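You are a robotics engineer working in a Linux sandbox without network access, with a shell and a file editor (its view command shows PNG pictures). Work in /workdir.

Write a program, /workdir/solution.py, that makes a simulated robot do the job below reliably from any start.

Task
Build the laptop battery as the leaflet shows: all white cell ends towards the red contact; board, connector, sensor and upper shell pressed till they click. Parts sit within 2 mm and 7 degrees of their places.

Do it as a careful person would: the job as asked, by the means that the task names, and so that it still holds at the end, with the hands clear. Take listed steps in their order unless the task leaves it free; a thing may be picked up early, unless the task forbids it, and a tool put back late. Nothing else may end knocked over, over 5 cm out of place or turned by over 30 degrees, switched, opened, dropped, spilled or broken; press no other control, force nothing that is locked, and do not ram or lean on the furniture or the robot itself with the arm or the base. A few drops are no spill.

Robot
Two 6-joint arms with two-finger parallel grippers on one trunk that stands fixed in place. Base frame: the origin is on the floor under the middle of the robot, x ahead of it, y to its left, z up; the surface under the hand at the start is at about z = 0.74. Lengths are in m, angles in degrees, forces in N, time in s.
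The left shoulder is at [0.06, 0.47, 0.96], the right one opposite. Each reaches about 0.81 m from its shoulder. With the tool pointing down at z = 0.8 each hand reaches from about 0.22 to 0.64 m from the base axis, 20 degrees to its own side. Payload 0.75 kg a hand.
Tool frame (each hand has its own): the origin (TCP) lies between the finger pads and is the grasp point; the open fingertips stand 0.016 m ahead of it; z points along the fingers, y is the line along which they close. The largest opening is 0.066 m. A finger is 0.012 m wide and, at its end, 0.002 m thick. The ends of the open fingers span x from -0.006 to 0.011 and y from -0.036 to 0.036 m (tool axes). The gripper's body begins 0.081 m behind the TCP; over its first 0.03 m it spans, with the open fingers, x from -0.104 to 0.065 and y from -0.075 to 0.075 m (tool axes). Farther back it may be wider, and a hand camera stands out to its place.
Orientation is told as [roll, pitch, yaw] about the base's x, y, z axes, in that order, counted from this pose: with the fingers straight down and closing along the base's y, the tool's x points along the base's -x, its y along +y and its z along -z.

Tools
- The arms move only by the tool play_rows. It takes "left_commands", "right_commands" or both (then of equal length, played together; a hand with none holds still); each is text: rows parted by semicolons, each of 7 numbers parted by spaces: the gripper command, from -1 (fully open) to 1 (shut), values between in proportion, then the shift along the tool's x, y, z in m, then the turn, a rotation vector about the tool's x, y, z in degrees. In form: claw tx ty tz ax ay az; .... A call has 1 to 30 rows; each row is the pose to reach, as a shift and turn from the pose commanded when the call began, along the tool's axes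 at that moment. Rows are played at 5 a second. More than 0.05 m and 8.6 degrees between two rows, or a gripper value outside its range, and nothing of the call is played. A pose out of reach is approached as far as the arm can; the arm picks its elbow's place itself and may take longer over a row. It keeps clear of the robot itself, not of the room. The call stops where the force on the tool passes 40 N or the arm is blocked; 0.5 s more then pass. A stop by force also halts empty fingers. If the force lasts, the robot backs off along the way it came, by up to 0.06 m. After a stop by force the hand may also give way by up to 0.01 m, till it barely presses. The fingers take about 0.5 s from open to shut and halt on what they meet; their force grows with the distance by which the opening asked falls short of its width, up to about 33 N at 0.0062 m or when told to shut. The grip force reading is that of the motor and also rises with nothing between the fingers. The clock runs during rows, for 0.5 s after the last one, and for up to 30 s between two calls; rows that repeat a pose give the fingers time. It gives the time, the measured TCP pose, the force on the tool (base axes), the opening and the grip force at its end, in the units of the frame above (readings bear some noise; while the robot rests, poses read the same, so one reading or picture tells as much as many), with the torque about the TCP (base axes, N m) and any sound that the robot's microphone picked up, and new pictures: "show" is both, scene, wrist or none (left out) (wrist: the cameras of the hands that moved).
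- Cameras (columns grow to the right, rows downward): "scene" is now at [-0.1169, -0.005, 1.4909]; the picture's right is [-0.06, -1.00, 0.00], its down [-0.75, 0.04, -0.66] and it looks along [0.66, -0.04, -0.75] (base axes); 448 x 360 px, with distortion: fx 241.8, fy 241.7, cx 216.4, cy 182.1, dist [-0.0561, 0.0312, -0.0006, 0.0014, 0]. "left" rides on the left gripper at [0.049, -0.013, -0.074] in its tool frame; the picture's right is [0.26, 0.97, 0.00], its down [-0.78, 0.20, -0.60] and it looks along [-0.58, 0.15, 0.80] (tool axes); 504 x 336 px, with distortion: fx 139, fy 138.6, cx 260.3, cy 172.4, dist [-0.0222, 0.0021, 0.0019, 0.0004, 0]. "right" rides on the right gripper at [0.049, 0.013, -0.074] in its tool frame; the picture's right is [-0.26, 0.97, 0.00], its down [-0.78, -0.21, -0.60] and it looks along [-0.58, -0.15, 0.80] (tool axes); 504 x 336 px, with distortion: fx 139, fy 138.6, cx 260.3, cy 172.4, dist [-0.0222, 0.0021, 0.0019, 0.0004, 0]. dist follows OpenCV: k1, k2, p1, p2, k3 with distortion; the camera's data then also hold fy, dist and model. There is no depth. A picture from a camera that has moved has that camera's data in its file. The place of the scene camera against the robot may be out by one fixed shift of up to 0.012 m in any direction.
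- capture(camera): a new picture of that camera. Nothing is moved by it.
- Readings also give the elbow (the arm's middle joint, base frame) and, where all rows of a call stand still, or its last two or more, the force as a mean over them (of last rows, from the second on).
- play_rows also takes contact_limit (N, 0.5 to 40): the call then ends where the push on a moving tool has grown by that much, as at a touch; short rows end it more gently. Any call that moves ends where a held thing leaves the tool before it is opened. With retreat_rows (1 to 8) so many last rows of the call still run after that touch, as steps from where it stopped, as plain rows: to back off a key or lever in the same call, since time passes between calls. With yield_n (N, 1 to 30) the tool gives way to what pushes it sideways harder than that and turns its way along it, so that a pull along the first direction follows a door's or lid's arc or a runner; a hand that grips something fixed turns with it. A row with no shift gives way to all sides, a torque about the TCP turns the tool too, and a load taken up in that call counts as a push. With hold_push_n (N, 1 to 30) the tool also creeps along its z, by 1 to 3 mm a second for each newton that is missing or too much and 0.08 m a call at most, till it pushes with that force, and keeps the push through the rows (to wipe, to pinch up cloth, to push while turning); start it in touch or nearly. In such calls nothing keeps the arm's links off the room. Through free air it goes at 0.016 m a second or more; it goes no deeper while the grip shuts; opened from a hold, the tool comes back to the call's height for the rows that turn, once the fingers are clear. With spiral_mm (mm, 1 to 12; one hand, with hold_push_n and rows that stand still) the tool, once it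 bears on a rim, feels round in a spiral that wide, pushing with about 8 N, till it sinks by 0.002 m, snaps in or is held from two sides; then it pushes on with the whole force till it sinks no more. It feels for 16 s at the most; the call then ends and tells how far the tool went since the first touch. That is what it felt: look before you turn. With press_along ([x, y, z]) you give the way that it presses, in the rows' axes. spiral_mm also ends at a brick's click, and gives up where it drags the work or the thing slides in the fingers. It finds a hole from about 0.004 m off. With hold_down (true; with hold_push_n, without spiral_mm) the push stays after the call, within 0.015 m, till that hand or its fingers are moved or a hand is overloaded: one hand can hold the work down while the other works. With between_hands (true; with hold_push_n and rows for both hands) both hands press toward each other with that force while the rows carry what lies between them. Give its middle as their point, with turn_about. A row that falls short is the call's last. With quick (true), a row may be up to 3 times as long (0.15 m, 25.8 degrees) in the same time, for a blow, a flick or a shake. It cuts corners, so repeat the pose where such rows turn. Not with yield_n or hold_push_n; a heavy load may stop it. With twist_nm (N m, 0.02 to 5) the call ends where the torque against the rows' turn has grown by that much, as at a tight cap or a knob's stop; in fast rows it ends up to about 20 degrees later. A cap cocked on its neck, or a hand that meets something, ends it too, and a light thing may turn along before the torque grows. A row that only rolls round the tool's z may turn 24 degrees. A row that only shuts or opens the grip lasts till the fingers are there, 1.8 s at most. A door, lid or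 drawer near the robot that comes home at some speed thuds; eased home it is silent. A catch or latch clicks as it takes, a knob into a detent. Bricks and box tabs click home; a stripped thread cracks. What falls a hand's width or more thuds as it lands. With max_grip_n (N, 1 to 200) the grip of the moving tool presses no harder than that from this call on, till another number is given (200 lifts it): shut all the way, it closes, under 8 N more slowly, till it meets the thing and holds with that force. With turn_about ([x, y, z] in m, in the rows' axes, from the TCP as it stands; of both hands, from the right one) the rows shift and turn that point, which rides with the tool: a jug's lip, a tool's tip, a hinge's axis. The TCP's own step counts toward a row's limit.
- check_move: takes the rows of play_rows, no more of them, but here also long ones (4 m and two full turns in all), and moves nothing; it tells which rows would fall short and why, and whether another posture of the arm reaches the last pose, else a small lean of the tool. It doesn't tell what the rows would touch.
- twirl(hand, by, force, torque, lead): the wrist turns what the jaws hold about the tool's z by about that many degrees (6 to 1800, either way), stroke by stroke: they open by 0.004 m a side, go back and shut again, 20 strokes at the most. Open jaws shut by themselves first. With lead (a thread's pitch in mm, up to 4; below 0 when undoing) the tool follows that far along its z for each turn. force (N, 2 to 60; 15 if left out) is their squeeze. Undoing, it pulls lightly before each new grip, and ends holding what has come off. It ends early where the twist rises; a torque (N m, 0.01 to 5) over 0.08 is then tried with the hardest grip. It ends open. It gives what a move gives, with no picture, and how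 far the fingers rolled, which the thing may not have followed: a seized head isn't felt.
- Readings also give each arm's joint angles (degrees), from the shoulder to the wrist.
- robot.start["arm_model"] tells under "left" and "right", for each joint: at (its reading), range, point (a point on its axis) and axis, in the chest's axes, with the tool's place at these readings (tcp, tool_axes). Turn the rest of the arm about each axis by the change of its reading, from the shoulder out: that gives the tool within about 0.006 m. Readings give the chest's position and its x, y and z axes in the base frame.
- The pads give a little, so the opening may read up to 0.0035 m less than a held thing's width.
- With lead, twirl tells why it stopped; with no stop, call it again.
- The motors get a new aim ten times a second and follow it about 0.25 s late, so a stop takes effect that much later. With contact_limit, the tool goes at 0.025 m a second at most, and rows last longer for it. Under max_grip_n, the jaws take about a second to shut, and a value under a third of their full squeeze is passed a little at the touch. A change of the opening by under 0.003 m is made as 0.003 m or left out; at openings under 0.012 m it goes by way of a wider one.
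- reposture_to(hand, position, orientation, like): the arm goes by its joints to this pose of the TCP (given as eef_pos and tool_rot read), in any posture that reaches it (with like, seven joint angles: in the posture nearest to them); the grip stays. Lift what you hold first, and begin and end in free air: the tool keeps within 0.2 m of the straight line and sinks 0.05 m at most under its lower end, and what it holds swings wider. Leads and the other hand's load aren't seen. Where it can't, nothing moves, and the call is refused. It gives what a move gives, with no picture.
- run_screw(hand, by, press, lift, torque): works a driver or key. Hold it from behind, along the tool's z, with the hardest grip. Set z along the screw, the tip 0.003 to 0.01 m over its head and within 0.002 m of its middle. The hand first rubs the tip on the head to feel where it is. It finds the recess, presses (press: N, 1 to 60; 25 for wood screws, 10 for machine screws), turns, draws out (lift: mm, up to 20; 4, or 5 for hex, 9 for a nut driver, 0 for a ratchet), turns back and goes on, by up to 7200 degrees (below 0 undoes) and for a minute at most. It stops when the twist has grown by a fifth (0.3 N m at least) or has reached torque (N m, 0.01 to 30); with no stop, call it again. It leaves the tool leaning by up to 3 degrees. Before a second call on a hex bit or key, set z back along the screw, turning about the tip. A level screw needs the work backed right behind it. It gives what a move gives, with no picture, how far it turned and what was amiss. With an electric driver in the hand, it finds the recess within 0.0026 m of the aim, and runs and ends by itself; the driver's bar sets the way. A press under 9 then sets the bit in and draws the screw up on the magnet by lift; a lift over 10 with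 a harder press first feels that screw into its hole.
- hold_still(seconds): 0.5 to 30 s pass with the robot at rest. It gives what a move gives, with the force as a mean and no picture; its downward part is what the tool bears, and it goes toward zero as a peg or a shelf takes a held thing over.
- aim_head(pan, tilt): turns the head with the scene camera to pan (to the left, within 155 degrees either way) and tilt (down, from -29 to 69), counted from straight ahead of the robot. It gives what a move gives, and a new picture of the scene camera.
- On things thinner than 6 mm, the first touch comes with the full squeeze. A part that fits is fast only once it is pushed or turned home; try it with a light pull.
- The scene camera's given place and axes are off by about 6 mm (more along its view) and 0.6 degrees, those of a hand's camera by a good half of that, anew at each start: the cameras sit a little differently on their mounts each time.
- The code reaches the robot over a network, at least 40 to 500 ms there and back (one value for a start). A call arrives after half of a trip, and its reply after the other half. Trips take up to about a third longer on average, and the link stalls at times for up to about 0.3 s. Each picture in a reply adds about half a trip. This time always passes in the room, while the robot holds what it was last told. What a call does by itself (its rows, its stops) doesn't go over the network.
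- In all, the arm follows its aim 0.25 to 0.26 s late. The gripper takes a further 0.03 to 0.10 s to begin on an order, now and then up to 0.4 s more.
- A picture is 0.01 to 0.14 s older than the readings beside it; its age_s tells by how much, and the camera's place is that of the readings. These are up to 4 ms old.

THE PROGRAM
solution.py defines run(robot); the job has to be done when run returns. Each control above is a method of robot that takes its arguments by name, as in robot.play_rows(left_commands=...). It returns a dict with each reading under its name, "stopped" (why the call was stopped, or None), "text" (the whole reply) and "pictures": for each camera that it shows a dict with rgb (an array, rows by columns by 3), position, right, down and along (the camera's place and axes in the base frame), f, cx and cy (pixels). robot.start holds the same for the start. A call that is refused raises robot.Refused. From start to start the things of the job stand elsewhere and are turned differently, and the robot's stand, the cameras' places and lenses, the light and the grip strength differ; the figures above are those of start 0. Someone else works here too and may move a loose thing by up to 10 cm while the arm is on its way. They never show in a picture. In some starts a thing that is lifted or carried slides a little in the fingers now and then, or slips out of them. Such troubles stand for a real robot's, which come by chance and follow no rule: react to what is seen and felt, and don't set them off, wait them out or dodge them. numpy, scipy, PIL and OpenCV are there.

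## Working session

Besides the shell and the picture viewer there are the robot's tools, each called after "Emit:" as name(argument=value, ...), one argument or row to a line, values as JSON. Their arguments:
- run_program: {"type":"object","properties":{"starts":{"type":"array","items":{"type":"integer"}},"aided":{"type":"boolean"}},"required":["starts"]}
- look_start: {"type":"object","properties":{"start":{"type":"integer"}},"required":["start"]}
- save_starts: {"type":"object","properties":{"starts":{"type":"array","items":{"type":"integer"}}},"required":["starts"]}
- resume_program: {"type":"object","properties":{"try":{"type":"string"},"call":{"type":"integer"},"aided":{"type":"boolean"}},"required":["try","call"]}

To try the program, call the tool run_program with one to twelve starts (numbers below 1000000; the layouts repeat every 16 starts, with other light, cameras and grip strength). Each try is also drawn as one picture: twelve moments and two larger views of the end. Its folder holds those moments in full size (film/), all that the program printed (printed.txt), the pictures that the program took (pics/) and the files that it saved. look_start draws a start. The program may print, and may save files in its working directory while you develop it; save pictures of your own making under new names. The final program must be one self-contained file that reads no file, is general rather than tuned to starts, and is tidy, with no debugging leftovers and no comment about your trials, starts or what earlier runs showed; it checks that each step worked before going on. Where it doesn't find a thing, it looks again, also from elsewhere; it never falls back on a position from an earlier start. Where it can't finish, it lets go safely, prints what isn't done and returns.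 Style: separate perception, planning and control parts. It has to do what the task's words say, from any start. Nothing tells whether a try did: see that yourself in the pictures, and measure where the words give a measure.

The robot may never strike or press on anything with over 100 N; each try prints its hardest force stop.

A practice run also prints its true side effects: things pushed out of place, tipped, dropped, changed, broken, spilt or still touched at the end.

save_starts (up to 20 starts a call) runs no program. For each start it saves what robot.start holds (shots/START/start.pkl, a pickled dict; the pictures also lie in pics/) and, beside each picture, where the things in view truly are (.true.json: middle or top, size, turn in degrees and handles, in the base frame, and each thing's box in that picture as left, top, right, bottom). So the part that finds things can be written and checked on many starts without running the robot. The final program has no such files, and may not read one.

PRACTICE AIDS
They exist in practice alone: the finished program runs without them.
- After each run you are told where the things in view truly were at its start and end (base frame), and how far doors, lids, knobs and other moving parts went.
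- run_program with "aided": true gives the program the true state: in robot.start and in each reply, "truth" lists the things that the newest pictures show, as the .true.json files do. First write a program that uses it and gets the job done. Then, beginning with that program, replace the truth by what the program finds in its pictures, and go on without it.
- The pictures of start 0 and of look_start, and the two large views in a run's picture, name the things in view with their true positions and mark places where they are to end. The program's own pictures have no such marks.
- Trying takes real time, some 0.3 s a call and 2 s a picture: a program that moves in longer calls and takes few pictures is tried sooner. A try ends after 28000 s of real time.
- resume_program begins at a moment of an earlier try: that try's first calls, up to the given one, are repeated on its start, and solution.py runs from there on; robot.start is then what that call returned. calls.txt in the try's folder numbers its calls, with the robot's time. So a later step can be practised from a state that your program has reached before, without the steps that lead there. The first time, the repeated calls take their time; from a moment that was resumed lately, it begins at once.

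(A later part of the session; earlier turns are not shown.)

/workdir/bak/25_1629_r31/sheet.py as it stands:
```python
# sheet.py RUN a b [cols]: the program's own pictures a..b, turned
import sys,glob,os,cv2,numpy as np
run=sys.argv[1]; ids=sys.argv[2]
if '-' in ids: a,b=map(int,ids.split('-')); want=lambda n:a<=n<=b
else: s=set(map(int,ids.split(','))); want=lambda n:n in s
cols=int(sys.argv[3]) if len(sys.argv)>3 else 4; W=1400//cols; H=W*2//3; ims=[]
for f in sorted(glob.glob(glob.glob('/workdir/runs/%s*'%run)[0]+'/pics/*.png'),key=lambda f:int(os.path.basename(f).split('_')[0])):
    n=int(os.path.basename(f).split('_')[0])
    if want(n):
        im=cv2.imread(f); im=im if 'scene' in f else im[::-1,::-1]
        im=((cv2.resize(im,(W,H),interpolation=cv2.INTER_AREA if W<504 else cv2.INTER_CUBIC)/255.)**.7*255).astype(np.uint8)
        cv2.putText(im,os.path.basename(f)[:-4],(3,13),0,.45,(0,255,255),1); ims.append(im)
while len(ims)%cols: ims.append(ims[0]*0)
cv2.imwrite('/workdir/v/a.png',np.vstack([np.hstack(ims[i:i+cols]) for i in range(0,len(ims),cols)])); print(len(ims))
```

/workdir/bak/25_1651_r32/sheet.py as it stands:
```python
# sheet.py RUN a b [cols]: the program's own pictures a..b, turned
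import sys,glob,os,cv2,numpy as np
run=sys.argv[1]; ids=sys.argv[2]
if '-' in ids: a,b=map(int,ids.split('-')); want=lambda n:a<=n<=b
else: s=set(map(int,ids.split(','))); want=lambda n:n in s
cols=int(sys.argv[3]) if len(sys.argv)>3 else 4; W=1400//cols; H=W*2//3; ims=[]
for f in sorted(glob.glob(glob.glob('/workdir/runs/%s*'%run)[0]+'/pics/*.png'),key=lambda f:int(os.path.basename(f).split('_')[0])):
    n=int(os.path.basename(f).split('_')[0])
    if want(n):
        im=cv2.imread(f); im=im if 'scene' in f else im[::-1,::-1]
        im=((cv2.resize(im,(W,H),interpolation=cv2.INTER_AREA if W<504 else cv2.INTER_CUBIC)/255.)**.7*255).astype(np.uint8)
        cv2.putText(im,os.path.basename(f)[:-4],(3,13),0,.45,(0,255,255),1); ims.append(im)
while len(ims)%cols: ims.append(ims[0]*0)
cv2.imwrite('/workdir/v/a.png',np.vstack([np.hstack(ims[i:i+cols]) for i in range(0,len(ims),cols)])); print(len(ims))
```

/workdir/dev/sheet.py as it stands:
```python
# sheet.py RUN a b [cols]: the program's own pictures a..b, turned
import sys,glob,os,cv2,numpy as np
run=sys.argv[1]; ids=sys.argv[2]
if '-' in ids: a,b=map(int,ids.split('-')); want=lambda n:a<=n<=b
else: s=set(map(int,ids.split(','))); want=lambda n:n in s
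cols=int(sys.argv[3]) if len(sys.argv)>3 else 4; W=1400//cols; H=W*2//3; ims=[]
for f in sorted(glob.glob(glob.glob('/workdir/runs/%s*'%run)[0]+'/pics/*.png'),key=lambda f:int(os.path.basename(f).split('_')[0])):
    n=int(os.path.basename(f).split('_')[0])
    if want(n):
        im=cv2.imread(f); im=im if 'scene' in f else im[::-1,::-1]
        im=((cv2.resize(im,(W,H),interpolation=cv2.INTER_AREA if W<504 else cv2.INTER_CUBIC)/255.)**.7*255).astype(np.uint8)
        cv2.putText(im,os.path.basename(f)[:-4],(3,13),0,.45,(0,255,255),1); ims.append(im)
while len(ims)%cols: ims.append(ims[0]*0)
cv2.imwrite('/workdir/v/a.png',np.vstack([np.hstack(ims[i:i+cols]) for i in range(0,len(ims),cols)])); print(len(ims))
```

Emit:
run_program(
  starts=[236,237,238,239,240,241,242,243,244,245,246,247],
  aided=false,
)

```text
start 236: the program ran to its end; ended at 1215 s after 665 calls; force stops 0; side effects: none; picture: runs/033_start236/film.png
truly, at the start (base frame, m): minus contact middle [0.34, -0.241, 0.755], turned -81.0 degrees; bridge contact middle [0.348, -0.289, 0.755], turned -81.0 degrees; bridge contact middle [0.405, -0.231, 0.755], turned -81.0 degrees; plus contact middle [0.413, -0.278, 0.755], turned -81.0 degrees; battery cell middle [0.297, -0.008, 0.749], turned 89.0 degrees; battery cell middle [0.274, 0.142, 0.749], turned -80.0 degrees; battery cell middle [0.329, 0.069, 0.749], turned -151.0 degrees; battery cell middle [0.673, 0.179, 0.749], turned -157.0 degrees; battery cell middle [0.508, 0.17, 0.755], turned -90.0 degrees; battery cell middle [0.453, 0.116, 0.755], turned 118.0 degrees; control board middle [0.359, -0.041, 0.743], turned 111.0 degrees; connector middle [0.342, -0.195, 0.747], turned 46.0 degrees; heat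 sensor middle [0.596, -0.219, 0.743], turned 26.0 degrees; upper battery shell middle [0.566, -0.026, 0.747], turned -101.0 degrees; red lead middle [0.352, -0.385, 0.742]; contact rest middle [0.435, -0.25, 0.745], turned -81.0 degrees
truly, at the end (base frame, m): minus contact middle [0.443, 0.064, 0.751], turned 90.0 degrees; bridge contact middle [0.443, -0.076, 0.751], turned 90.0 degrees; bridge contact middle [0.443, -0.006, 0.751], turned 90.0 degrees; plus contact middle [0.443, -0.146, 0.751], turned -90.0 degrees; battery cell middle [0.454, -0.04, 0.751], turned -90.0 degrees; battery cell middle [0.454, 0.03, 0.751], turned -90.0 degrees; battery cell middle [0.432, -0.111, 0.751], turned -90.0 degrees; battery cell middle [0.432, -0.04, 0.751], turned -90.0 degrees; battery cell middle [0.432, 0.03, 0.751], turned -90.0 degrees; control board middle [0.469, 0.011, 0.751], turned 90.0 degrees; upper battery shell middle [0.448, -0.04, 0.756], turned -90.0 degrees; red lead middle [0.352, -0.385, 0.742]; white tray middle [0.418, 0.35, 0.757], turned -90.0 degrees; yellow lead middle [0.352, -0.505, 0.742]; wide red plug middle [0.45, -0.36, 0.744], turned -90.0 degrees; slim red plug middle [0.45, -0.41, 0.744], turned -90.0 degrees
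The battery is built.

start 237: the program ran to its end; ended at 1567 s after 741 calls; force stops 0; side effects: none; picture: runs/033_start237/film.png
truly, at the start (base frame, m): minus contact middle [0.392, -0.208, 0.755], turned -102.0 degrees; bridge contact middle [0.382, -0.255, 0.755], turned -102.0 degrees; bridge contact middle [0.456, -0.221, 0.755], turned -102.0 degrees; plus contact middle [0.447, -0.268, 0.755], turned -102.0 degrees; battery cell middle [0.308, 0.223, 0.749], turned -148.0 degrees; battery cell middle [0.409, 0.126, 0.755], turned -28.0 degrees; battery cell middle [0.31, -0.064, 0.749], turned 128.0 degrees; battery cell middle [0.374, -0.003, 0.749], turned 101.0 degrees; battery cell middle [0.585, 0.098, 0.749], turned 179.0 degrees; battery cell middle [0.305, 0.039, 0.749], turned 136.0 degrees; control board middle [0.535, -0.208, 0.749], turned 127.0 degrees; connector middle [0.611, -0.255, 0.748], turned 47.0 degrees; heat sensor middle [0.384, -0.074, 0.743], turned -68.0 degrees; upper battery shell middle [0.563, -0.04, 0.747], turned -90.0 degrees; wide red plug middle [0.45, -0.36, 0.744], turned -90.0 degrees; contact rest middle [0.477, -0.25, 0.745], turned -102.0 degrees
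truly, at the end (base frame, m): bridge contact middle [0.443, -0.075, 0.751], turned 89.0 degrees; bridge contact middle [0.443, -0.005, 0.751], turned 90.0 degrees; plus contact middle [0.443, -0.145, 0.751], turned -90.0 degrees; battery cell middle [0.454, 0.03, 0.751], turned -89.0 degrees; battery cell middle [0.432, 0.03, 0.751], turned -90.0 degrees; battery cell middle [0.453, -0.039, 0.751], turned -90.0 degrees; battery cell middle [0.454, -0.11, 0.751], turned -90.0 degrees; battery cell middle [0.432, -0.039, 0.751], turned -89.0 degrees; battery cell middle [0.431, -0.11, 0.751], turned -90.0 degrees; control board middle [0.469, 0.011, 0.751], turned 90.0 degrees; connector middle [0.469, -0.095, 0.754], turned 89.0 degrees; heat sensor middle [0.469, -0.131, 0.751], turned 90.0 degrees; upper battery shell middle [0.447, -0.04, 0.756], turned -90.0 degrees; red lead middle [0.352, -0.385, 0.742]; white tray middle [0.418, 0.351, 0.757], turned -90.0 degrees; yellow lead middle [0.352, -0.505, 0.742]
The battery is built.

start 238: the program ran to its end; ended at 1361 s after 775 calls; force stops 0; side effects: none; picture: runs/033_start238/film.png
truly, at the start (base frame, m): minus contact middle [0.328, -0.088, 0.755], turned -81.0 degrees; bridge contact middle [0.336, -0.135, 0.755], turned -81.0 degrees; bridge contact middle [0.393, -0.077, 0.755], turned -81.0 degrees; plus contact middle [0.401, -0.124, 0.755], turned -81.0 degrees; battery cell middle [0.43, 0.297, 0.755], turned 99.0 degrees; battery cell middle [0.288, 0.329, 0.749], turned 25.0 degrees; battery cell middle [0.32, 0.097, 0.749], turned -83.0 degrees; battery cell middle [0.286, 0.164, 0.749], turned -166.0 degrees; battery cell middle [0.622, 0.315, 0.749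], turned 45.0 degrees; battery cell middle [0.361, 0.233, 0.749], turned 80.0 degrees; control board middle [0.507, -0.223, 0.743], turned 29.0 degrees; connector middle [0.374, 0.039, 0.743], turned -47.0 degrees; heat sensor middle [0.637, -0.114, 0.743], turned -161.0 degrees; upper battery shell middle [0.578, 0.119, 0.747], turned -102.0 degrees; contact rest middle [0.423, -0.096, 0.745], turned -81.0 degrees; wide red plug middle [0.45, -0.21, 0.744], turned -90.0 degrees
truly, at the end (base frame, m): connector middle [0.469, 0.056, 0.754], turned 90.0 degrees; upper battery shell middle [0.448, 0.11, 0.756], turned -90.0 degrees; yellow lead middle [0.352, -0.355, 0.742]; blue lead middle [0.352, -0.475, 0.742]; cell rest middle [0.448, 0.32, 0.745], turned -90.0 degrees; slim yellow plug middle [0.45, -0.38, 0.744], turned -90.0 degrees; wide blue plug middle [0.45, -0.45, 0.744], turned -90.0 degrees; red lead middle [0.352, -0.235, 0.742]; wide yellow plug middle [0.45, -0.33, 0.744], turned -90.0 degrees; white tray middle [0.418, 0.5, 0.757], turned -90.0 degrees; slim blue plug middle [0.45, -0.5, 0.744], turned -90.0 degrees; slim red plug middle [0.45, -0.26, 0.744], turned -91.0 degrees; wide red plug middle [0.45, -0.21, 0.744], turned -90.0 degrees; pink phone middle [0.603, -0.374, 0.816], turned -90.0 degrees; black phone middle [0.603, -0.456, 0.816], turned -90.0 degrees; white phone middle [0.603, -0.292, 0.816], turned -90.0 degrees
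The battery is built.

start 239: the program ran to its end; ended at 1505 s after 744 calls; force stops 0; side effects: none; picture: runs/033_start239/film.png
truly, at the start (base frame, m): minus contact middle [0.338, -0.13, 0.755], turned -88.0 degrees; bridge contact middle [0.34, -0.178, 0.755], turned -88.0 degrees; bridge contact middle [0.404, -0.127, 0.755], turned -88.0 degrees; plus contact middle [0.406, -0.175, 0.755], turned -88.0 degrees; battery cell middle [0.613, 0.223, 0.749], turned -93.0 degrees; battery cell middle [0.348, 0.014, 0.749], turned -37.0 degrees; battery cell middle [0.593, 0.313, 0.749], turned -45.0 degrees; battery cell middle [0.339, 0.125, 0.749], turned -105.0 degrees; battery cell middle [0.451, 0.232, 0.755], turned 39.0 degrees; battery cell middle [0.508, 0.284, 0.755], turned 99.0 degrees; control board middle [0.481, -0.281, 0.746], turned -103.0 degrees; connector middle [0.283, -0.025, 0.743], turned 5.0 degrees; heat sensor middle [0.345, -0.061, 0.743], turned 100.0 degrees; upper battery shell middle [0.554, 0.06, 0.747], turned 93.0 degrees; contact rest middle [0.431, -0.15, 0.745], turned -88.0 degrees; cell rest middle [0.409, 0.268, 0.745], turned -81.0 degrees
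truly, at the end (base frame, m): connector middle [0.47, 0.004, 0.754], turned 91.0 degrees; upper battery shell middle [0.448, 0.06, 0.756], turned -90.0 degrees; yellow lead middle [0.352, -0.405, 0.742]; red lead middle [0.352, -0.285, 0.742]; white tray middle [0.418, 0.45, 0.757], turned -90.0 degrees; cell rest middle [0.409, 0.268, 0.745], turned -81.0 degrees; blue lead middle [0.352, -0.525, 0.742]; wide yellow plug middle [0.45, -0.38, 0.744], turned -90.0 degrees; slim yellow plug middle [0.45, -0.43, 0.744], turned -90.0 degrees; slim red plug middle [0.45, -0.312, 0.744], turned -92.0 degrees; wide blue plug middle [0.45, -0.5, 0.744], turned -90.0 degrees; wide red plug middle [0.45, -0.26, 0.744], turned -90.0 degrees; slim blue plug middle [0.45, -0.55, 0.744], turned -90.0 degrees; pink phone middle [0.603, -0.424, 0.816], turned -90.0 degrees; white phone middle [0.603, -0.342, 0.816], turned -90.0 degrees; swab tube middle [0.598, 0.375, 0.78], turned -90.0 degrees
The battery is built.

start 240: the program ran to its end; ended at 1515 s after 710 calls; force stops 0; side effects: none; picture: runs/033_start240/film.png
truly, at the start (base frame, m): minus contact middle [0.356, -0.234, 0.755], turned -92.0 degrees; bridge contact middle [0.354, -0.282, 0.755], turned -92.0 degrees; bridge contact middle [0.422, -0.237, 0.755], turned -92.0 degrees; plus contact middle [0.42, -0.285, 0.755], turned -92.0 degrees; battery cell middle [0.295, 0.164, 0.749], turned -115.0 degrees; battery cell middle [0.345, -0.05, 0.749], turned 151.0 degrees; battery cell middle [0.45, 0.186, 0.755], turned 93.0 degrees; battery cell middle [0.659, 0.077, 0.749], turned -94.0 degrees; battery cell middle [0.324, 0.027, 0.749], turned 70.0 degrees; battery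 cell middle [0.614, 0.176, 0.752], turned -45.0 degrees; control board middle [0.363, -0.311, 0.749], turned -174.0 degrees; connector middle [0.298, -0.125, 0.743], turned -122.0 degrees; heat sensor middle [0.658, -0.179, 0.743], turned 39.0 degrees; upper battery shell middle [0.581, -0.06, 0.747], turned -84.0 degrees; cell rest middle [0.472, 0.168, 0.745], turned -89.0 degrees; contact rest middle [0.447, -0.262, 0.745], turned -92.0 degrees
truly, at the end (base frame, m): minus contact middle [0.443, 0.066, 0.751], turned -90.0 degrees; bridge contact middle [0.443, -0.075, 0.751], turned 90.0 degrees; bridge contact middle [0.443, -0.004, 0.751], turned 90.0 degrees; plus contact middle [0.443, -0.145, 0.751], turned -90.0 degrees; battery cell middle [0.432, 0.031, 0.751], turned -90.0 degrees; battery cell middle [0.454, -0.039, 0.751], turned -90.0 degrees; battery cell middle [0.454, -0.11, 0.751], turned -90.0 degrees; battery cell middle [0.432, -0.11, 0.751], turned -90.0 degrees; battery cell middle [0.454, 0.031, 0.751], turned -90.0 degrees; battery cell middle [0.432, -0.039, 0.751], turned -90.0 degrees; connector middle [0.469, -0.095, 0.754], turned 90.0 degrees; heat sensor middle [0.469, -0.131, 0.751], turned 90.0 degrees; upper battery shell middle [0.448, -0.04, 0.756], turned -90.0 degrees; red lead middle [0.352, -0.385, 0.742]; white tray middle [0.418, 0.35, 0.757], turned -90.0 degrees; wide red plug middle [0.45, -0.36, 0.744], turned -90.0 degrees
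The battery is built.

start 241: the program ran to its end; ended at 1223 s after 646 calls; force stops 0; side effects: none; picture: runs/033_start241/film.png
truly, at the start (base frame, m): minus contact middle [0.383, -0.114, 0.755], turned -97.0 degrees; bridge contact middle [0.378, -0.161, 0.755], turned -97.0 degrees; bridge contact middle [0.449, -0.121, 0.755], turned -97.0 degrees; plus contact middle [0.443, -0.169, 0.755], turned -97.0 degrees; battery cell middle [0.362, 0.009, 0.749], turned -24.0 degrees; battery cell middle [0.348, 0.263, 0.755], turned -88.0 degrees; battery cell middle [0.652, 0.174, 0.749], turned -104.0 degrees; battery cell middle [0.342, 0.123, 0.749], turned 15.0 degrees; battery cell middle [0.28, 0.186, 0.749], turned -87.0 degrees; battery cell middle [0.3, 0.281, 0.749], turned 85.0 degrees; control board middle [0.592, -0.121, 0.749], turned -30.0 degrees; connector middle [0.3, -0.188, 0.743], turned -46.0 degrees; heat sensor middle [0.283, 0.004, 0.743], turned -120.0 degrees; upper battery shell middle [0.563, 0.052, 0.747], turned -93.0 degrees; contact rest middle [0.472, -0.148, 0.745], turned -97.0 degrees; lower battery shell middle [0.448, 0.06, 0.746], turned -90.0 degrees
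truly, at the end (base frame, m): connector middle [0.469, 0.006, 0.754], turned 90.0 degrees; upper battery shell middle [0.448, 0.061, 0.756], turned -90.0 degrees; yellow lead middle [0.352, -0.405, 0.742]; red lead middle [0.352, -0.285, 0.742]; white tray middle [0.418, 0.45, 0.757], turned -90.0 degrees; wide yellow plug middle [0.451, -0.38, 0.744], turned -90.0 degrees; slim red plug middle [0.45, -0.31, 0.744], turned -90.0 degrees; slim yellow plug middle [0.45, -0.43, 0.744], turned -90.0 degrees; blue lead middle [0.352, -0.525, 0.742]; wide red plug middle [0.451, -0.26, 0.744], turned -90.0 degrees; wide blue plug middle [0.451, -0.5, 0.744], turned -90.0 degrees; cell rest middle [0.449, 0.257, 0.745], turned -89.0 degrees; slim blue plug middle [0.45, -0.55, 0.744], turned -90.0 degrees; white phone middle [0.603, -0.342, 0.816], turned -90.0 degrees; pink phone middle [0.603, -0.424, 0.816], turned -90.0 degrees; swab tube middle [0.598, 0.375, 0.78], turned -90.0 degrees
The battery is built.

start 242: the program ran to its end; ended at 1169 s after 615 calls; force stops 0; side effects: none; picture: runs/033_start242/film.png
truly, at the start (base frame, m): minus contact middle [0.328, -0.295, 0.755], turned -89.0 degrees; bridge contact middle [0.329, -0.343, 0.755], turned -89.0 degrees; bridge contact middle [0.394, -0.294, 0.755], turned -89.0 degrees; plus contact middle [0.395, -0.342, 0.755], turned -89.0 degrees; battery cell middle [0.394, 0.054, 0.749], turned 179.0 degrees; battery cell middle [0.282, 0.135, 0.749], turned -77.0 degrees; battery cell middle [0.361, -0.065, 0.749], turned -135.0 degrees; battery cell middle [0.628, -0.053, 0.749], turned -88.0 degrees; battery cell middle [0.34, -0.167, 0.749], turned 152.0 degrees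; battery cell middle [0.666, 0.144, 0.749], turned 115.0 degrees; control board middle [0.528, -0.418, 0.743], turned 120.0 degrees; connector middle [0.631, -0.214, 0.743], turned -105.0 degrees; heat sensor middle [0.304, -0.048, 0.743], turned 49.0 degrees; upper battery shell middle [0.533, -0.071, 0.747], turned -86.0 degrees; cell rest middle [0.467, 0.124, 0.745], turned -91.0 degrees; wide red plug middle [0.45, -0.41, 0.744], turned -90.0 degrees
truly, at the end (base frame, m): minus contact middle [0.444, 0.015, 0.751], turned 90.0 degrees; bridge contact middle [0.444, -0.125, 0.751], turned -89.0 degrees; bridge contact middle [0.444, -0.055, 0.751], turned 90.0 degrees; plus contact middle [0.444, -0.197, 0.751], turned -90.0 degrees; battery cell middle [0.455, -0.16, 0.751], turned -90.0 degrees; battery cell middle [0.433, -0.02, 0.751], turned -90.0 degrees; battery cell middle [0.454, -0.02, 0.751], turned -90.0 degrees; battery cell middle [0.433, -0.09, 0.751], turned -90.0 degrees; battery cell middle [0.455, -0.09, 0.751], turned -90.0 degrees; battery cell middle [0.432, -0.16, 0.751], turned -90.0 degrees; control board middle [0.47, -0.039, 0.751], turned 90.0 degrees; connector middle [0.47, -0.145, 0.754], turned 90.0 degrees; upper battery shell middle [0.448, -0.09, 0.756], turned -90.0 degrees; red lead middle [0.352, -0.435, 0.742]; contact rest middle [0.421, -0.318, 0.745], turned -89.0 degrees; wide red plug middle [0.45, -0.41, 0.744], turned -90.0 degrees
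The battery is built.

start 243: the program ran to its end; ended at 1556 s after 722 calls; force stops 0; side effects: none; picture: runs/033_start243/film.png
truly, at the start (base frame, m): minus contact middle [0.373, -0.139, 0.755], turned -83.0 degrees; bridge contact middle [0.379, -0.187, 0.755], turned -83.0 degrees; bridge contact middle [0.439, -0.131, 0.755], turned -83.0 degrees; plus contact middle [0.444, -0.179, 0.755], turned -83.0 degrees; battery cell middle [0.288, 0.158, 0.749], turned 178.0 degrees; battery cell middle [0.287, 0.2, 0.749], turned -171.0 degrees; battery cell middle [0.364, 0.16, 0.749], turned -99.0 degrees; battery cell middle [0.301, 0.098, 0.749], turned -38.0 degrees; battery cell middle [0.353, -0.004, 0.749], turned 69.0 degrees; battery cell middle [0.591, 0.201, 0.749], turned 49.0 degrees; control board middle [0.638, -0.129, 0.743], turned -87.0 degrees; connector middle [0.291, -0.022, 0.743], turned -45.0 degrees; heat sensor middle [0.311, -0.214, 0.743], turned -175.0 degrees; upper battery shell middle [0.578, 0.053, 0.747], turned -93.0 degrees; red lead middle [0.352, -0.285, 0.742]; lower battery shell middle [0.448, 0.06, 0.746], turned -90.0 degrees
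truly, at the end (base frame, m): connector middle [0.469, 0.005, 0.754], turned 91.0 degrees; upper battery shell middle [0.448, 0.06, 0.756], turned -90.0 degrees; yellow lead middle [0.352, -0.405, 0.742]; red lead middle [0.352, -0.285, 0.742]; white tray middle [0.418, 0.45, 0.757], turned -90.0 degrees; wide yellow plug middle [0.45, -0.38, 0.744], turned -90.0 degrees; blue lead middle [0.352, -0.525, 0.742]; slim yellow plug middle [0.45, -0.43, 0.744], turned -90.0 degrees; slim red plug middle [0.45, -0.31, 0.744], turned -90.0 degrees; cell rest middle [0.448, 0.27, 0.745], turned -90.0 degrees; wide blue plug middle [0.45, -0.5, 0.744], turned -90.0 degrees; wide red plug middle [0.45, -0.26, 0.744], turned -90.0 degrees; slim blue plug middle [0.45, -0.55, 0.744], turned -90.0 degrees; white phone middle [0.603, -0.342, 0.816], turned -90.0 degrees; pink phone middle [0.603, -0.424, 0.816], turned -90.0 degrees; swab tube middle [0.598, 0.375, 0.78], turned -90.0 degrees
The battery is built.

start 244: the program ran to its end; ended at 1241 s after 687 calls; force stops 0; side effects: none; picture: runs/033_start244/film.png
truly, at the start (base frame, m): minus contact middle [0.382, -0.047, 0.755], turned -88.0 degrees; bridge contact middle [0.384, -0.095, 0.755], turned -88.0 degrees; bridge contact middle [0.448, -0.045, 0.755], turned -88.0 degrees; plus contact middle [0.45, -0.093, 0.755], turned -88.0 degrees; battery cell middle [0.61, 0.257, 0.749], turned 149.0 degrees; battery cell middle [0.278, 0.34, 0.749], turned 63.0 degrees; battery cell middle [0.358, 0.288, 0.749], turned -180.0 degrees; battery cell middle [0.595, 0.343, 0.749], turned 56.0 degrees; battery cell middle [0.583, 0.048, 0.749], turned -107.0 degrees; battery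 cell middle [0.605, 0.174, 0.749], turned 164.0 degrees; control board middle [0.501, -0.174, 0.743], turned 22.0 degrees; connector middle [0.396, 0.191, 0.743], turned -84.0 degrees; heat sensor middle [0.452, -0.016, 0.749], turned 162.0 degrees; upper battery shell middle [0.316, 0.14, 0.747], turned 78.0 degrees; red lead middle [0.352, -0.185, 0.742]; wide red plug middle [0.451, -0.16, 0.744], turned -90.0 degrees
truly, at the end (base frame, m): connector middle [0.469, 0.106, 0.754], turned 91.0 degrees; upper battery shell middle [0.447, 0.161, 0.756], turned -90.0 degrees; blue lead middle [0.352, -0.425, 0.742]; yellow lead middle [0.352, -0.305, 0.742]; cell rest middle [0.448, 0.37, 0.745], turned -90.0 degrees; wide blue plug middle [0.451, -0.4, 0.744], turned -90.0 degrees; slim yellow plug middle [0.45, -0.33, 0.744], turned -90.0 degrees; slim blue plug middle [0.45, -0.45, 0.744], turned -90.0 degrees; wide yellow plug middle [0.451, -0.28, 0.744], turned -90.0 degrees; red lead middle [0.352, -0.185, 0.742]; white tray middle [0.418, 0.55, 0.757], turned -90.0 degrees; slim red plug middle [0.45, -0.21, 0.744], turned -90.0 degrees; black phone middle [0.603, -0.406, 0.816], turned -90.0 degrees; pink phone middle [0.603, -0.324, 0.816], turned -90.0 degrees; green phone middle [0.603, -0.488, 0.816], turned -90.0 degrees; wide red plug middle [0.451, -0.16, 0.744], turned -90.0 degrees
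The battery is built.

start 245: the program ran to its end; ended at 2934 s after 1852 calls; force stops 0; side effects: none; picture: runs/033_start245/film.png
truly, at the start (base frame, m): minus contact middle [0.361, -0.184, 0.755], turned -91.0 degrees; bridge contact middle [0.36, -0.232, 0.755], turned -91.0 degrees; bridge contact middle [0.427, -0.185, 0.755], turned -91.0 degrees; plus contact middle [0.426, -0.233, 0.755], turned -91.0 degrees; battery cell middle [0.462, 0.156, 0.749], turned 174.0 degrees; battery cell middle [0.303, 0.125, 0.749], turned -135.0 degrees; battery cell middle [0.638, 0.151, 0.749], turned -122.0 degrees; battery cell middle [0.468, 0.22, 0.755], turned -90.0 degrees; battery cell middle [0.324, 0.024, 0.749], turned 117.0 degrees; battery cell middle [0.658, 0.283, 0.749], turned 115.0 degrees; control board middle [0.344, -0.068, 0.743], turned 135.0 degrees; connector middle [0.322, -0.261, 0.748], turned 171.0 degrees; heat sensor middle [0.393, -0.142, 0.743], turned 67.0 degrees; upper battery shell middle [0.565, -0.016, 0.747], turned -74.0 degrees; contact rest middle [0.452, -0.209, 0.745], turned -91.0 degrees; lower battery shell middle [0.448, 0.01, 0.746], turned -90.0 degrees
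truly, at the end (base frame, m): plus contact middle [0.406, -0.095, 0.759], turned 80.0 degrees; battery cell middle [0.462, 0.156, 0.749], turned 174.0 degrees; battery cell middle [0.303, 0.125, 0.749], turned -135.0 degrees; battery cell middle [0.638, 0.151, 0.749], turned -122.0 degrees; battery cell middle [0.468, 0.22, 0.755], turned -90.0 degrees; battery cell middle [0.324, 0.024, 0.749], turned 117.0 degrees; battery cell middle [0.658, 0.283, 0.749], turned 115.0 degrees; control board middle [0.459, 0.054, 0.753], turned 80.0 degrees; connector middle [0.361, -0.062, 0.757], turned 140.0 degrees; heat sensor middle [0.393, -0.142, 0.743], turned 67.0 degrees; upper battery shell middle [0.565, -0.016, 0.747], turned -74.0 degrees; red lead middle [0.352, -0.335, 0.742]; yellow lead middle [0.352, -0.455, 0.742]; white tray middle [0.418, 0.4, 0.757], turned -90.0 degrees; slim red plug middle [0.45, -0.36, 0.744], turned -90.0 degrees; wide yellow plug middle [0.45, -0.43, 0.744], turned -90.0 degrees
Stopped: the connector could not be fitted.
Not done: connector, heat sensor, battery cell, battery cell, battery cell, battery cell, battery cell, battery cell, upper battery shell.

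start 246: the program ran to its end; ended at 1205 s after 657 calls; force stops 0; side effects: none; picture: runs/033_start246/film.png
truly, at the start (base frame, m): minus contact middle [0.352, -0.071, 0.755], turned -92.0 degrees; bridge contact middle [0.35, -0.118, 0.755], turned -92.0 degrees; bridge contact middle [0.417, -0.073, 0.755], turned -92.0 degrees; plus contact middle [0.416, -0.121, 0.755], turned -92.0 degrees; battery cell middle [0.312, 0.343, 0.749], turned 102.0 degrees; battery cell middle [0.483, 0.254, 0.749], turned -6.0 degrees; battery cell middle [0.433, 0.329, 0.755], turned 92.0 degrees; battery cell middle [0.623, 0.329, 0.749], turned -92.0 degrees; battery cell middle [0.304, 0.116, 0.749], turned -51.0 degrees; battery cell middle [0.379, 0.125, 0.749], turned 114.0 degrees; control board middle [0.334, 0.032, 0.743], turned -33.0 degrees; connector middle [0.571, 0.247, 0.743], turned -17.0 degrees; heat sensor middle [0.502, -0.187, 0.743], turned 65.0 degrees; upper battery shell middle [0.549, 0.103, 0.747], turned -88.0 degrees; red lead middle [0.352, -0.235, 0.742]; contact rest middle [0.443, -0.098, 0.745], turned -92.0 degrees
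truly, at the end (base frame, m): connector middle [0.469, 0.055, 0.754], turned 89.0 degrees; upper battery shell middle [0.448, 0.11, 0.756], turned -90.0 degrees; yellow lead middle [0.352, -0.355, 0.742]; blue lead middle [0.352, -0.475, 0.742]; slim yellow plug middle [0.45, -0.38, 0.744], turned -90.0 degrees; red lead middle [0.352, -0.235, 0.742]; wide yellow plug middle [0.451, -0.33, 0.744], turned -90.0 degrees; cell rest middle [0.453, 0.33, 0.745], turned -88.0 degrees; wide blue plug middle [0.451, -0.45, 0.744], turned -90.0 degrees; white tray middle [0.418, 0.5, 0.757], turned -90.0 degrees; slim red plug middle [0.45, -0.26, 0.744], turned -90.0 degrees; slim blue plug middle [0.45, -0.5, 0.744], turned -90.0 degrees; wide red plug middle [0.451, -0.21, 0.744], turned -90.0 degrees; pink phone middle [0.603, -0.374, 0.816], turned -90.0 degrees; black phone middle [0.603, -0.456, 0.816], turned -90.0 degrees; white phone middle [0.603, -0.292, 0.816], turned -90.0 degrees
The battery is built.

start 247: the program ran to its end; ended at 1507 s after 693 calls; force stops 0; side effects: none; picture: runs/033_start247/film.png
truly, at the start (base frame, m): minus contact middle [0.301, -0.192, 0.755], turned -93.0 degrees; bridge contact middle [0.299, -0.24, 0.755], turned -93.0 degrees; bridge contact middle [0.367, -0.195, 0.755], turned -93.0 degrees; plus contact middle [0.365, -0.243, 0.755], turned -93.0 degrees; battery cell middle [0.332, 0.126, 0.749], turned -13.0 degrees; battery cell middle [0.355, 0.073, 0.749], turned -16.0 degrees; battery cell middle [0.428, 0.22, 0.755], turned 90.0 degrees; battery cell middle [0.46, 0.151, 0.749], turned 4.0 degrees; battery cell middle [0.298, 0.246, 0.752], turned 156.0 degrees; battery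 cell middle [0.626, 0.199, 0.749], turned 137.0 degrees; control board middle [0.331, -0.064, 0.743], turned 95.0 degrees; connector middle [0.597, -0.254, 0.743], turned -139.0 degrees; heat sensor middle [0.512, -0.116, 0.743], turned 153.0 degrees; upper battery shell middle [0.603, -0.014, 0.747], turned -89.0 degrees; cell rest middle [0.448, 0.22, 0.745], turned -90.0 degrees; lower battery shell middle [0.448, 0.01, 0.746], turned -90.0 degrees
truly, at the end (base frame, m): minus contact middle [0.443, 0.115, 0.751], turned 90.0 degrees; bridge contact middle [0.443, -0.025, 0.751], turned -91.0 degrees; bridge contact middle [0.443, 0.045, 0.751], turned -90.0 degrees; plus contact middle [0.443, -0.096, 0.751], turned -90.0 degrees; battery cell middle [0.454, -0.061, 0.751], turned -90.0 degrees; battery cell middle [0.454, 0.08, 0.751], turned -90.0 degrees; battery cell middle [0.454, 0.009, 0.751], turned -90.0 degrees; battery cell middle [0.432, 0.01, 0.751], turned -90.0 degrees; battery cell middle [0.432, 0.079, 0.751], turned -90.0 degrees; battery cell middle [0.432, -0.06, 0.751], turned -90.0 degrees; control board middle [0.469, 0.061, 0.751], turned 90.0 degrees; connector middle [0.469, -0.046, 0.754], turned 90.0 degrees; heat sensor middle [0.469, -0.081, 0.751], turned 89.0 degrees; upper battery shell middle [0.447, 0.01, 0.756], turned -90.0 degrees; red lead middle [0.352, -0.335, 0.742]; yellow lead middle [0.352, -0.455, 0.742]
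The battery is built.
```

```bash
cd /workdir; ls runs/033_start245; ls runs/033_start245/pics | grep png | wc -l; ls runs/033_start245/pics | grep png | tr '\n' ' ' | cut -c1-4000; head -5 runs/033_start245/calls.txt
```

```text
calls.txt
film
film.png
pics
printed.txt
solution.py
399
000_left.png 000_right.png 000_scene.png 006_scene.png 007_left.png 008_left.png 009_left.png 011_left.png 014_left.png 015_left.png 017_left.png 020_left.png 021_left.png 026_right.png 027_right.png 029_right.png 030_right.png 033_right.png 034_right.png 037_right.png 040_right.png 042_right.png 051_right.png 056_right.png 061_right.png 071_right.png 078_right.png 086_left.png 091_left.png 1001_right.png 1002_right.png 100_left.png 1010_right.png 1016_right.png 1017_right.png 101_left.png 1027_right.png 102_left.png 1033_right.png 1034_right.png 1044_right.png 1051_right.png 1052_right.png 1059_right.png 1064_right.png 1065_right.png 1076_right.png 1080_right.png 1081_right.png 1088_right.png 1092_right.png 1094_right.png 1095_right.png 1096_right.png 1097_right.png 1103_right.png 1110_right.png 1111_right.png 1119_right.png 1123_right.png 1124_right.png 112_left.png 1135_right.png 1142_right.png 1143_right.png 1153_right.png 1159_right.png 1160_right.png 1170_right.png 1174_right.png 1175_right.png 117_left.png 1183_right.png 1188_right.png 1189_right.png 1197_right.png 1205_right.png 1206_right.png 120_right.png 1214_right.png 1218_right.png 1219_right.png 121_right.png 1228_right.png 1235_right.png 1245_right.png 1252_right.png 1254_right.png 1260_right.png 1263_right.png 1264_right.png 1273_right.png 1275_right.png 1276_right.png 127_right.png 1284_right.png 1291_right.png 1292_right.png 129_right.png 1302_right.png 1308_right.png 1309_right.png 1317_right.png 1326_right.png 1345_right.png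 1346_right.png 1347_right.png 1349_right.png 1351_left.png 1352_left.png 1359_left.png 135_right.png 1360_left.png 1362_left.png 1366_right.png 1367_right.png 1376_right.png 1378_right.png 1379_right.png 1386_right.png 138_left.png 1395_right.png 1396_right.png 139_left.png 1404_right.png 1410_right.png 1438_right.png 1440_left.png 1442_left.png 1443_left.png 1444_left.png 1453_left.png 1454_left.png 1463_left.png 1464_left.png 1466_left.png 1467_left.png 146_left.png 1471_right.png 1472_right.png 147_left.png 1483_right.png 1485_right.png 1486_right.png 148_left.png 1494_right.png 1503_right.png 1504_right.png 1514_right.png 1527_right.png 1528_right.png 1536_right.png 1543_right.png 1544_right.png 1554_right.png 155_left.png 1560_right.png 1561_right.png 1571_right.png 1577_right.png 1578_right.png 1587_right.png 1592_right.png 1593_right.png 159_left.png 1600_right.png 1605_right.png 1606_right.png 1613_right.png 1617_right.png 1618_right.png 1629_right.png 1636_right.png 1637_right.png 1647_right.png 1654_right.png 1656_right.png 1657_right.png 1658_right.png 1664_right.png 1665_right.png 1666_right.png 1672_right.png 1673_right.png 1674_right.png 1682_right.png 168_right.png 1691_right.png 1709_right.png 1711_left.png 1714_left.png 1715_left.png 1716_left.png 1723_left.png 1724_left.png 1726_left.png 172_right.png 1730_right.png 1731_right.png 1741_right.png 1743_right.png 1744_right.png 1752_right.png 1760_right.png 1761_right.png 1769_right.png 1773_right.png 1774_right.png 1784_right.png 178_right.png 1792_right.png 1793_right.png 179_right.png 1804_right.png 180_right.png 1811_right.png 1812_right.png 1822_right.png 1827_right.png 1828_right.png 1835_right.png 1843_right.png 1844_right.png 1851_right.png 1857_right.png 1881_right.png 1883_left.png 1885_left.png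 1887_left.png 1888_left.png 1899_left.png 189_right.png 1900_left.png 1902_left.png 1903_left.png 1907_right.png 1908_right.png 1916_right.png 1917_right.png 1923_right.png 193_right.png 198_right.png 203_right.png 207_right.png 209_right.png 210_right.png 217_right.png 218_right.png 225_right.png 230_right.png 232_right.png 233_right.png 241_right.png 242_right.png 243_right.png 246_left.png 248_left.png 255_left.png 256_left.png 257_left.png 264_left.png 281_left.png 291_right.png 300_right.png 304_right.png 311_right.png 314_right.png 316_right.png 317_right.png 319_scene.png 328_right.png 336_right.png 340_right.png 345_right.png 348_right.png 350_left.png 352_left.p
1 0.8 s reposture_to
2 3.4 s play_rows
3 4.2 s reposture_to
4 6.4 s play_rows
5 6.5 s capture
```

View /workdir/runs/033_start245/film.png

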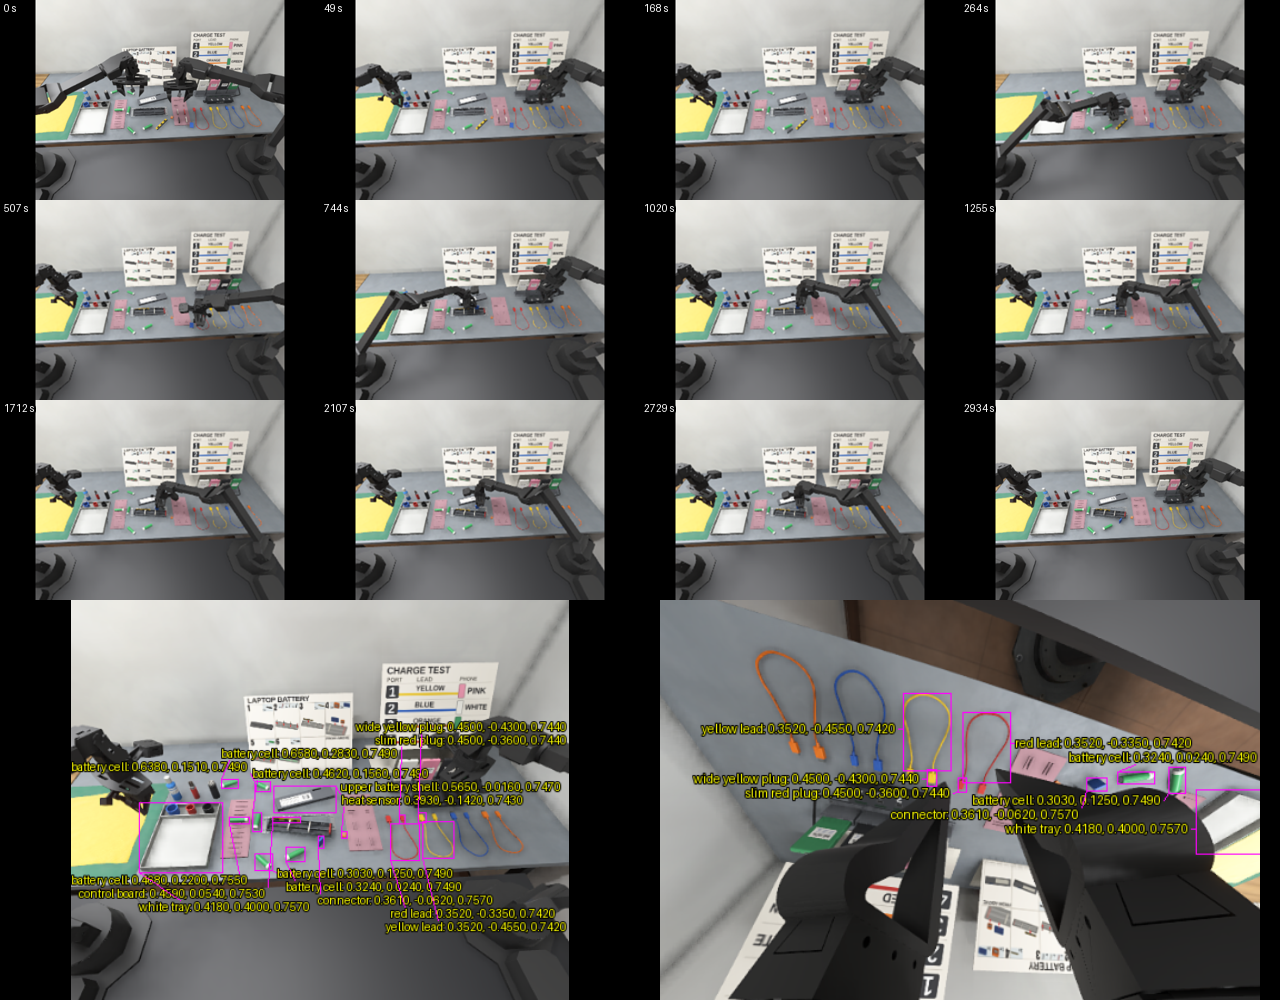

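```bash
cd /workdir; ls runs/033_start245/pics | grep png | sort -n | tr '\n' ' ' | sed 's/.png//g' | cut -c600-2400; python3 dev/sheet.py 033_start245 328-440 6
```

```text
_right 233_right 241_right 242_right 243_right 246_left 248_left 255_left 256_left 257_left 264_left 281_left 291_right 300_right 304_right 311_right 314_right 316_right 317_right 319_scene 328_right 336_right 340_right 345_right 348_right 350_left 352_left 358_right 360_right 362_left 363_left 371_right 373_right 375_left 376_left 387_right 390_right 392_left 393_left 400_right 403_right 406_left 407_left 419_left 421_left 422_left 428_left 434_left 442_left 447_left 448_left 456_left 460_left 461_left 471_left 475_left 476_left 484_left 491_left 516_left 520_right 538_right 541_left 542_left 549_left 550_left 553_left 557_right 558_right 567_right 569_right 570_right 578_right 581_right 591_right 596_right 597_right 607_right 614_right 616_right 626_right 633_right 643_right 650_right 651_right 662_right 669_right 679_right 686_right 696_right 703_right 713_right 720_right 721_right 731_right 744_right 750_right 755_right 760_right 762_right 764_right 766_right 768_right 769_right 770_right 771_right 779_right 787_right 788_right 799_right 805_right 806_right 816_right 821_right 822_right 832_right 839_right 840_right 848_right 855_right 856_right 863_right 869_right 870_right 880_right 887_right 888_right 899_right 906_right 907_right 914_right 921_right 922_right 928_right 935_right 937_right 938_right 939_right 940_right 945_right 953_right 954_right 963_right 970_right 971_right 979_right 986_right 987_right 997_right 1001_right 1002_right 1010_right 1016_right 1017_right 1027_right 1033_right 1034_right 1044_right 1051_right 1052_right 1059_right 1064_right 1065_right 1076_right 1080_right 1081_right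 1088_right 1092_right 1094_right 1095_right 1096_right 1097_right 1103_right 1110_right 1111_right 1119_right 1123_right 1124_right 1135_right 1142_right 1143_right 1
30
```

View /workdir/v/a.png

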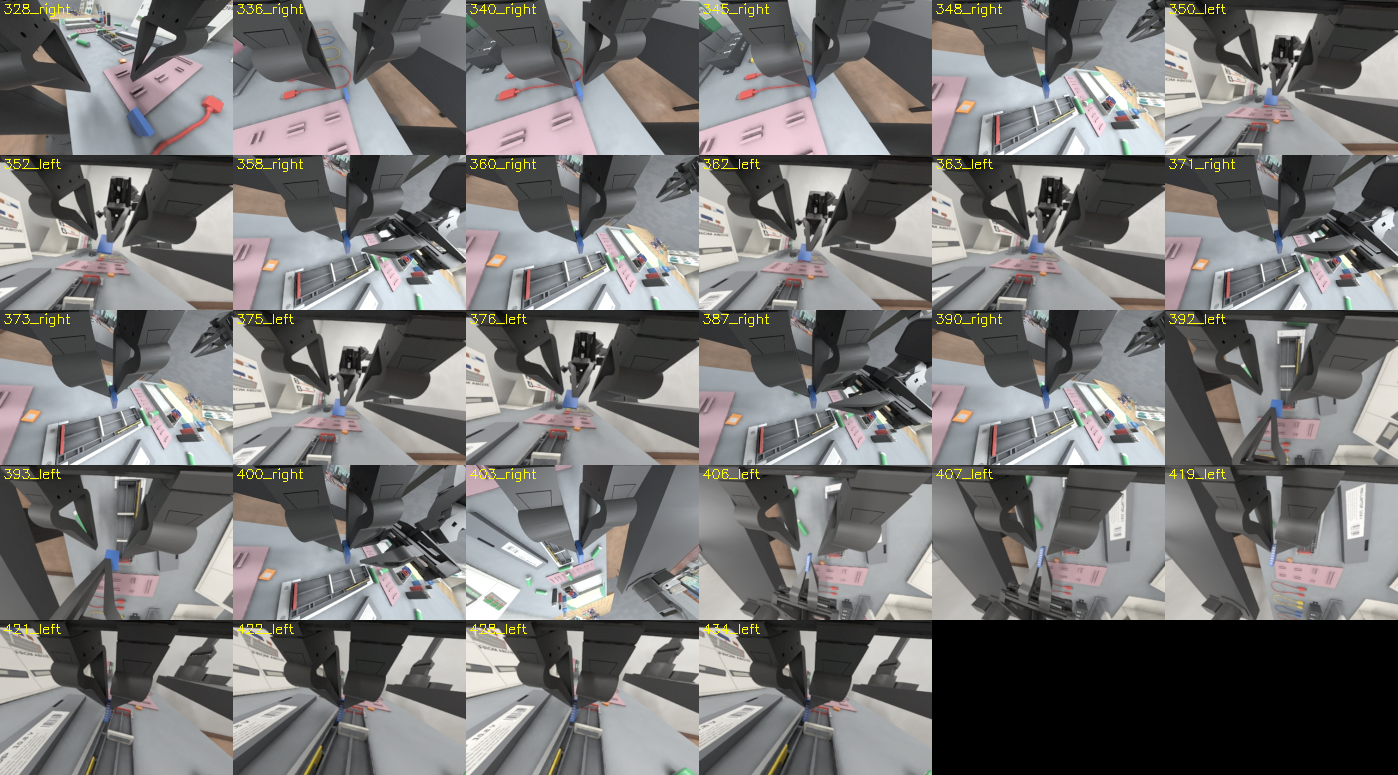

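```bash
cd /workdir; python3 dev/sheet.py 033_start245 434-600 5; sed -n 355,470p runs/033_start245/calls.txt | awk '{printf "%s:%s ", $1,$2}'
```

```text
30
355:691.3 356:693.1 357:697.9 358:702.5 359:706.9 360:711.4 361:713.0 362:714.7 363:716.2 364:717.2 365:718.2 366:719.2 367:720.6 368:721.6 369:723.4 370:724.8 371:726.6 372:731.3 373:732.3 374:733.1 375:738.2 376:740.0 377:742.6 378:744.2 379:745.8 380:746.9 381:748.1 382:749.5 383:751.3 384:752.3 385:753.3 386:755.1 387:756.1 388:757.5 389:759.1 390:760.1 391:761.7 392:763.0 393:764.2 394:765.2 395:766.4 396:767.8 397:769.3 398:770.3 399:772.1 400:773.1 401:775.0 402:776.8 403:778.4 404:780.0 405:781.2 406:782.4 407:783.4 408:784.8 409:786.2 410:787.8 411:789.4 412:790.4 413:792.2 414:794.0 415:795.5 416:796.5 417:797.5 418:798.5 419:800.1 420:801.4 421:802.6 422:803.6 423:805.0 424:806.4 425:807.9 426:809.8 427:811.0 428:812.8 429:815.0 430:816.6 431:817.6 432:819.2 433:820.5 434:821.7 435:822.7 436:823.9 437:825.5 438:827.0 439:828.8 440:830.2 441:831.4 442:832.8 443:834.3 444:835.9 445:837.3 446:838.5 447:839.5 448:840.5 449:841.5 450:843.3 451:844.3 452:845.3 453:846.5 454:847.6 455:848.6 456:849.6 457:850.6 458:851.6 459:852.6 460:853.6 461:854.6 462:855.6 463:856.7 464:857.7 465:858.9 466:860.3 467:861.9 468:863.5 469:867.8 470:872.4 
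```

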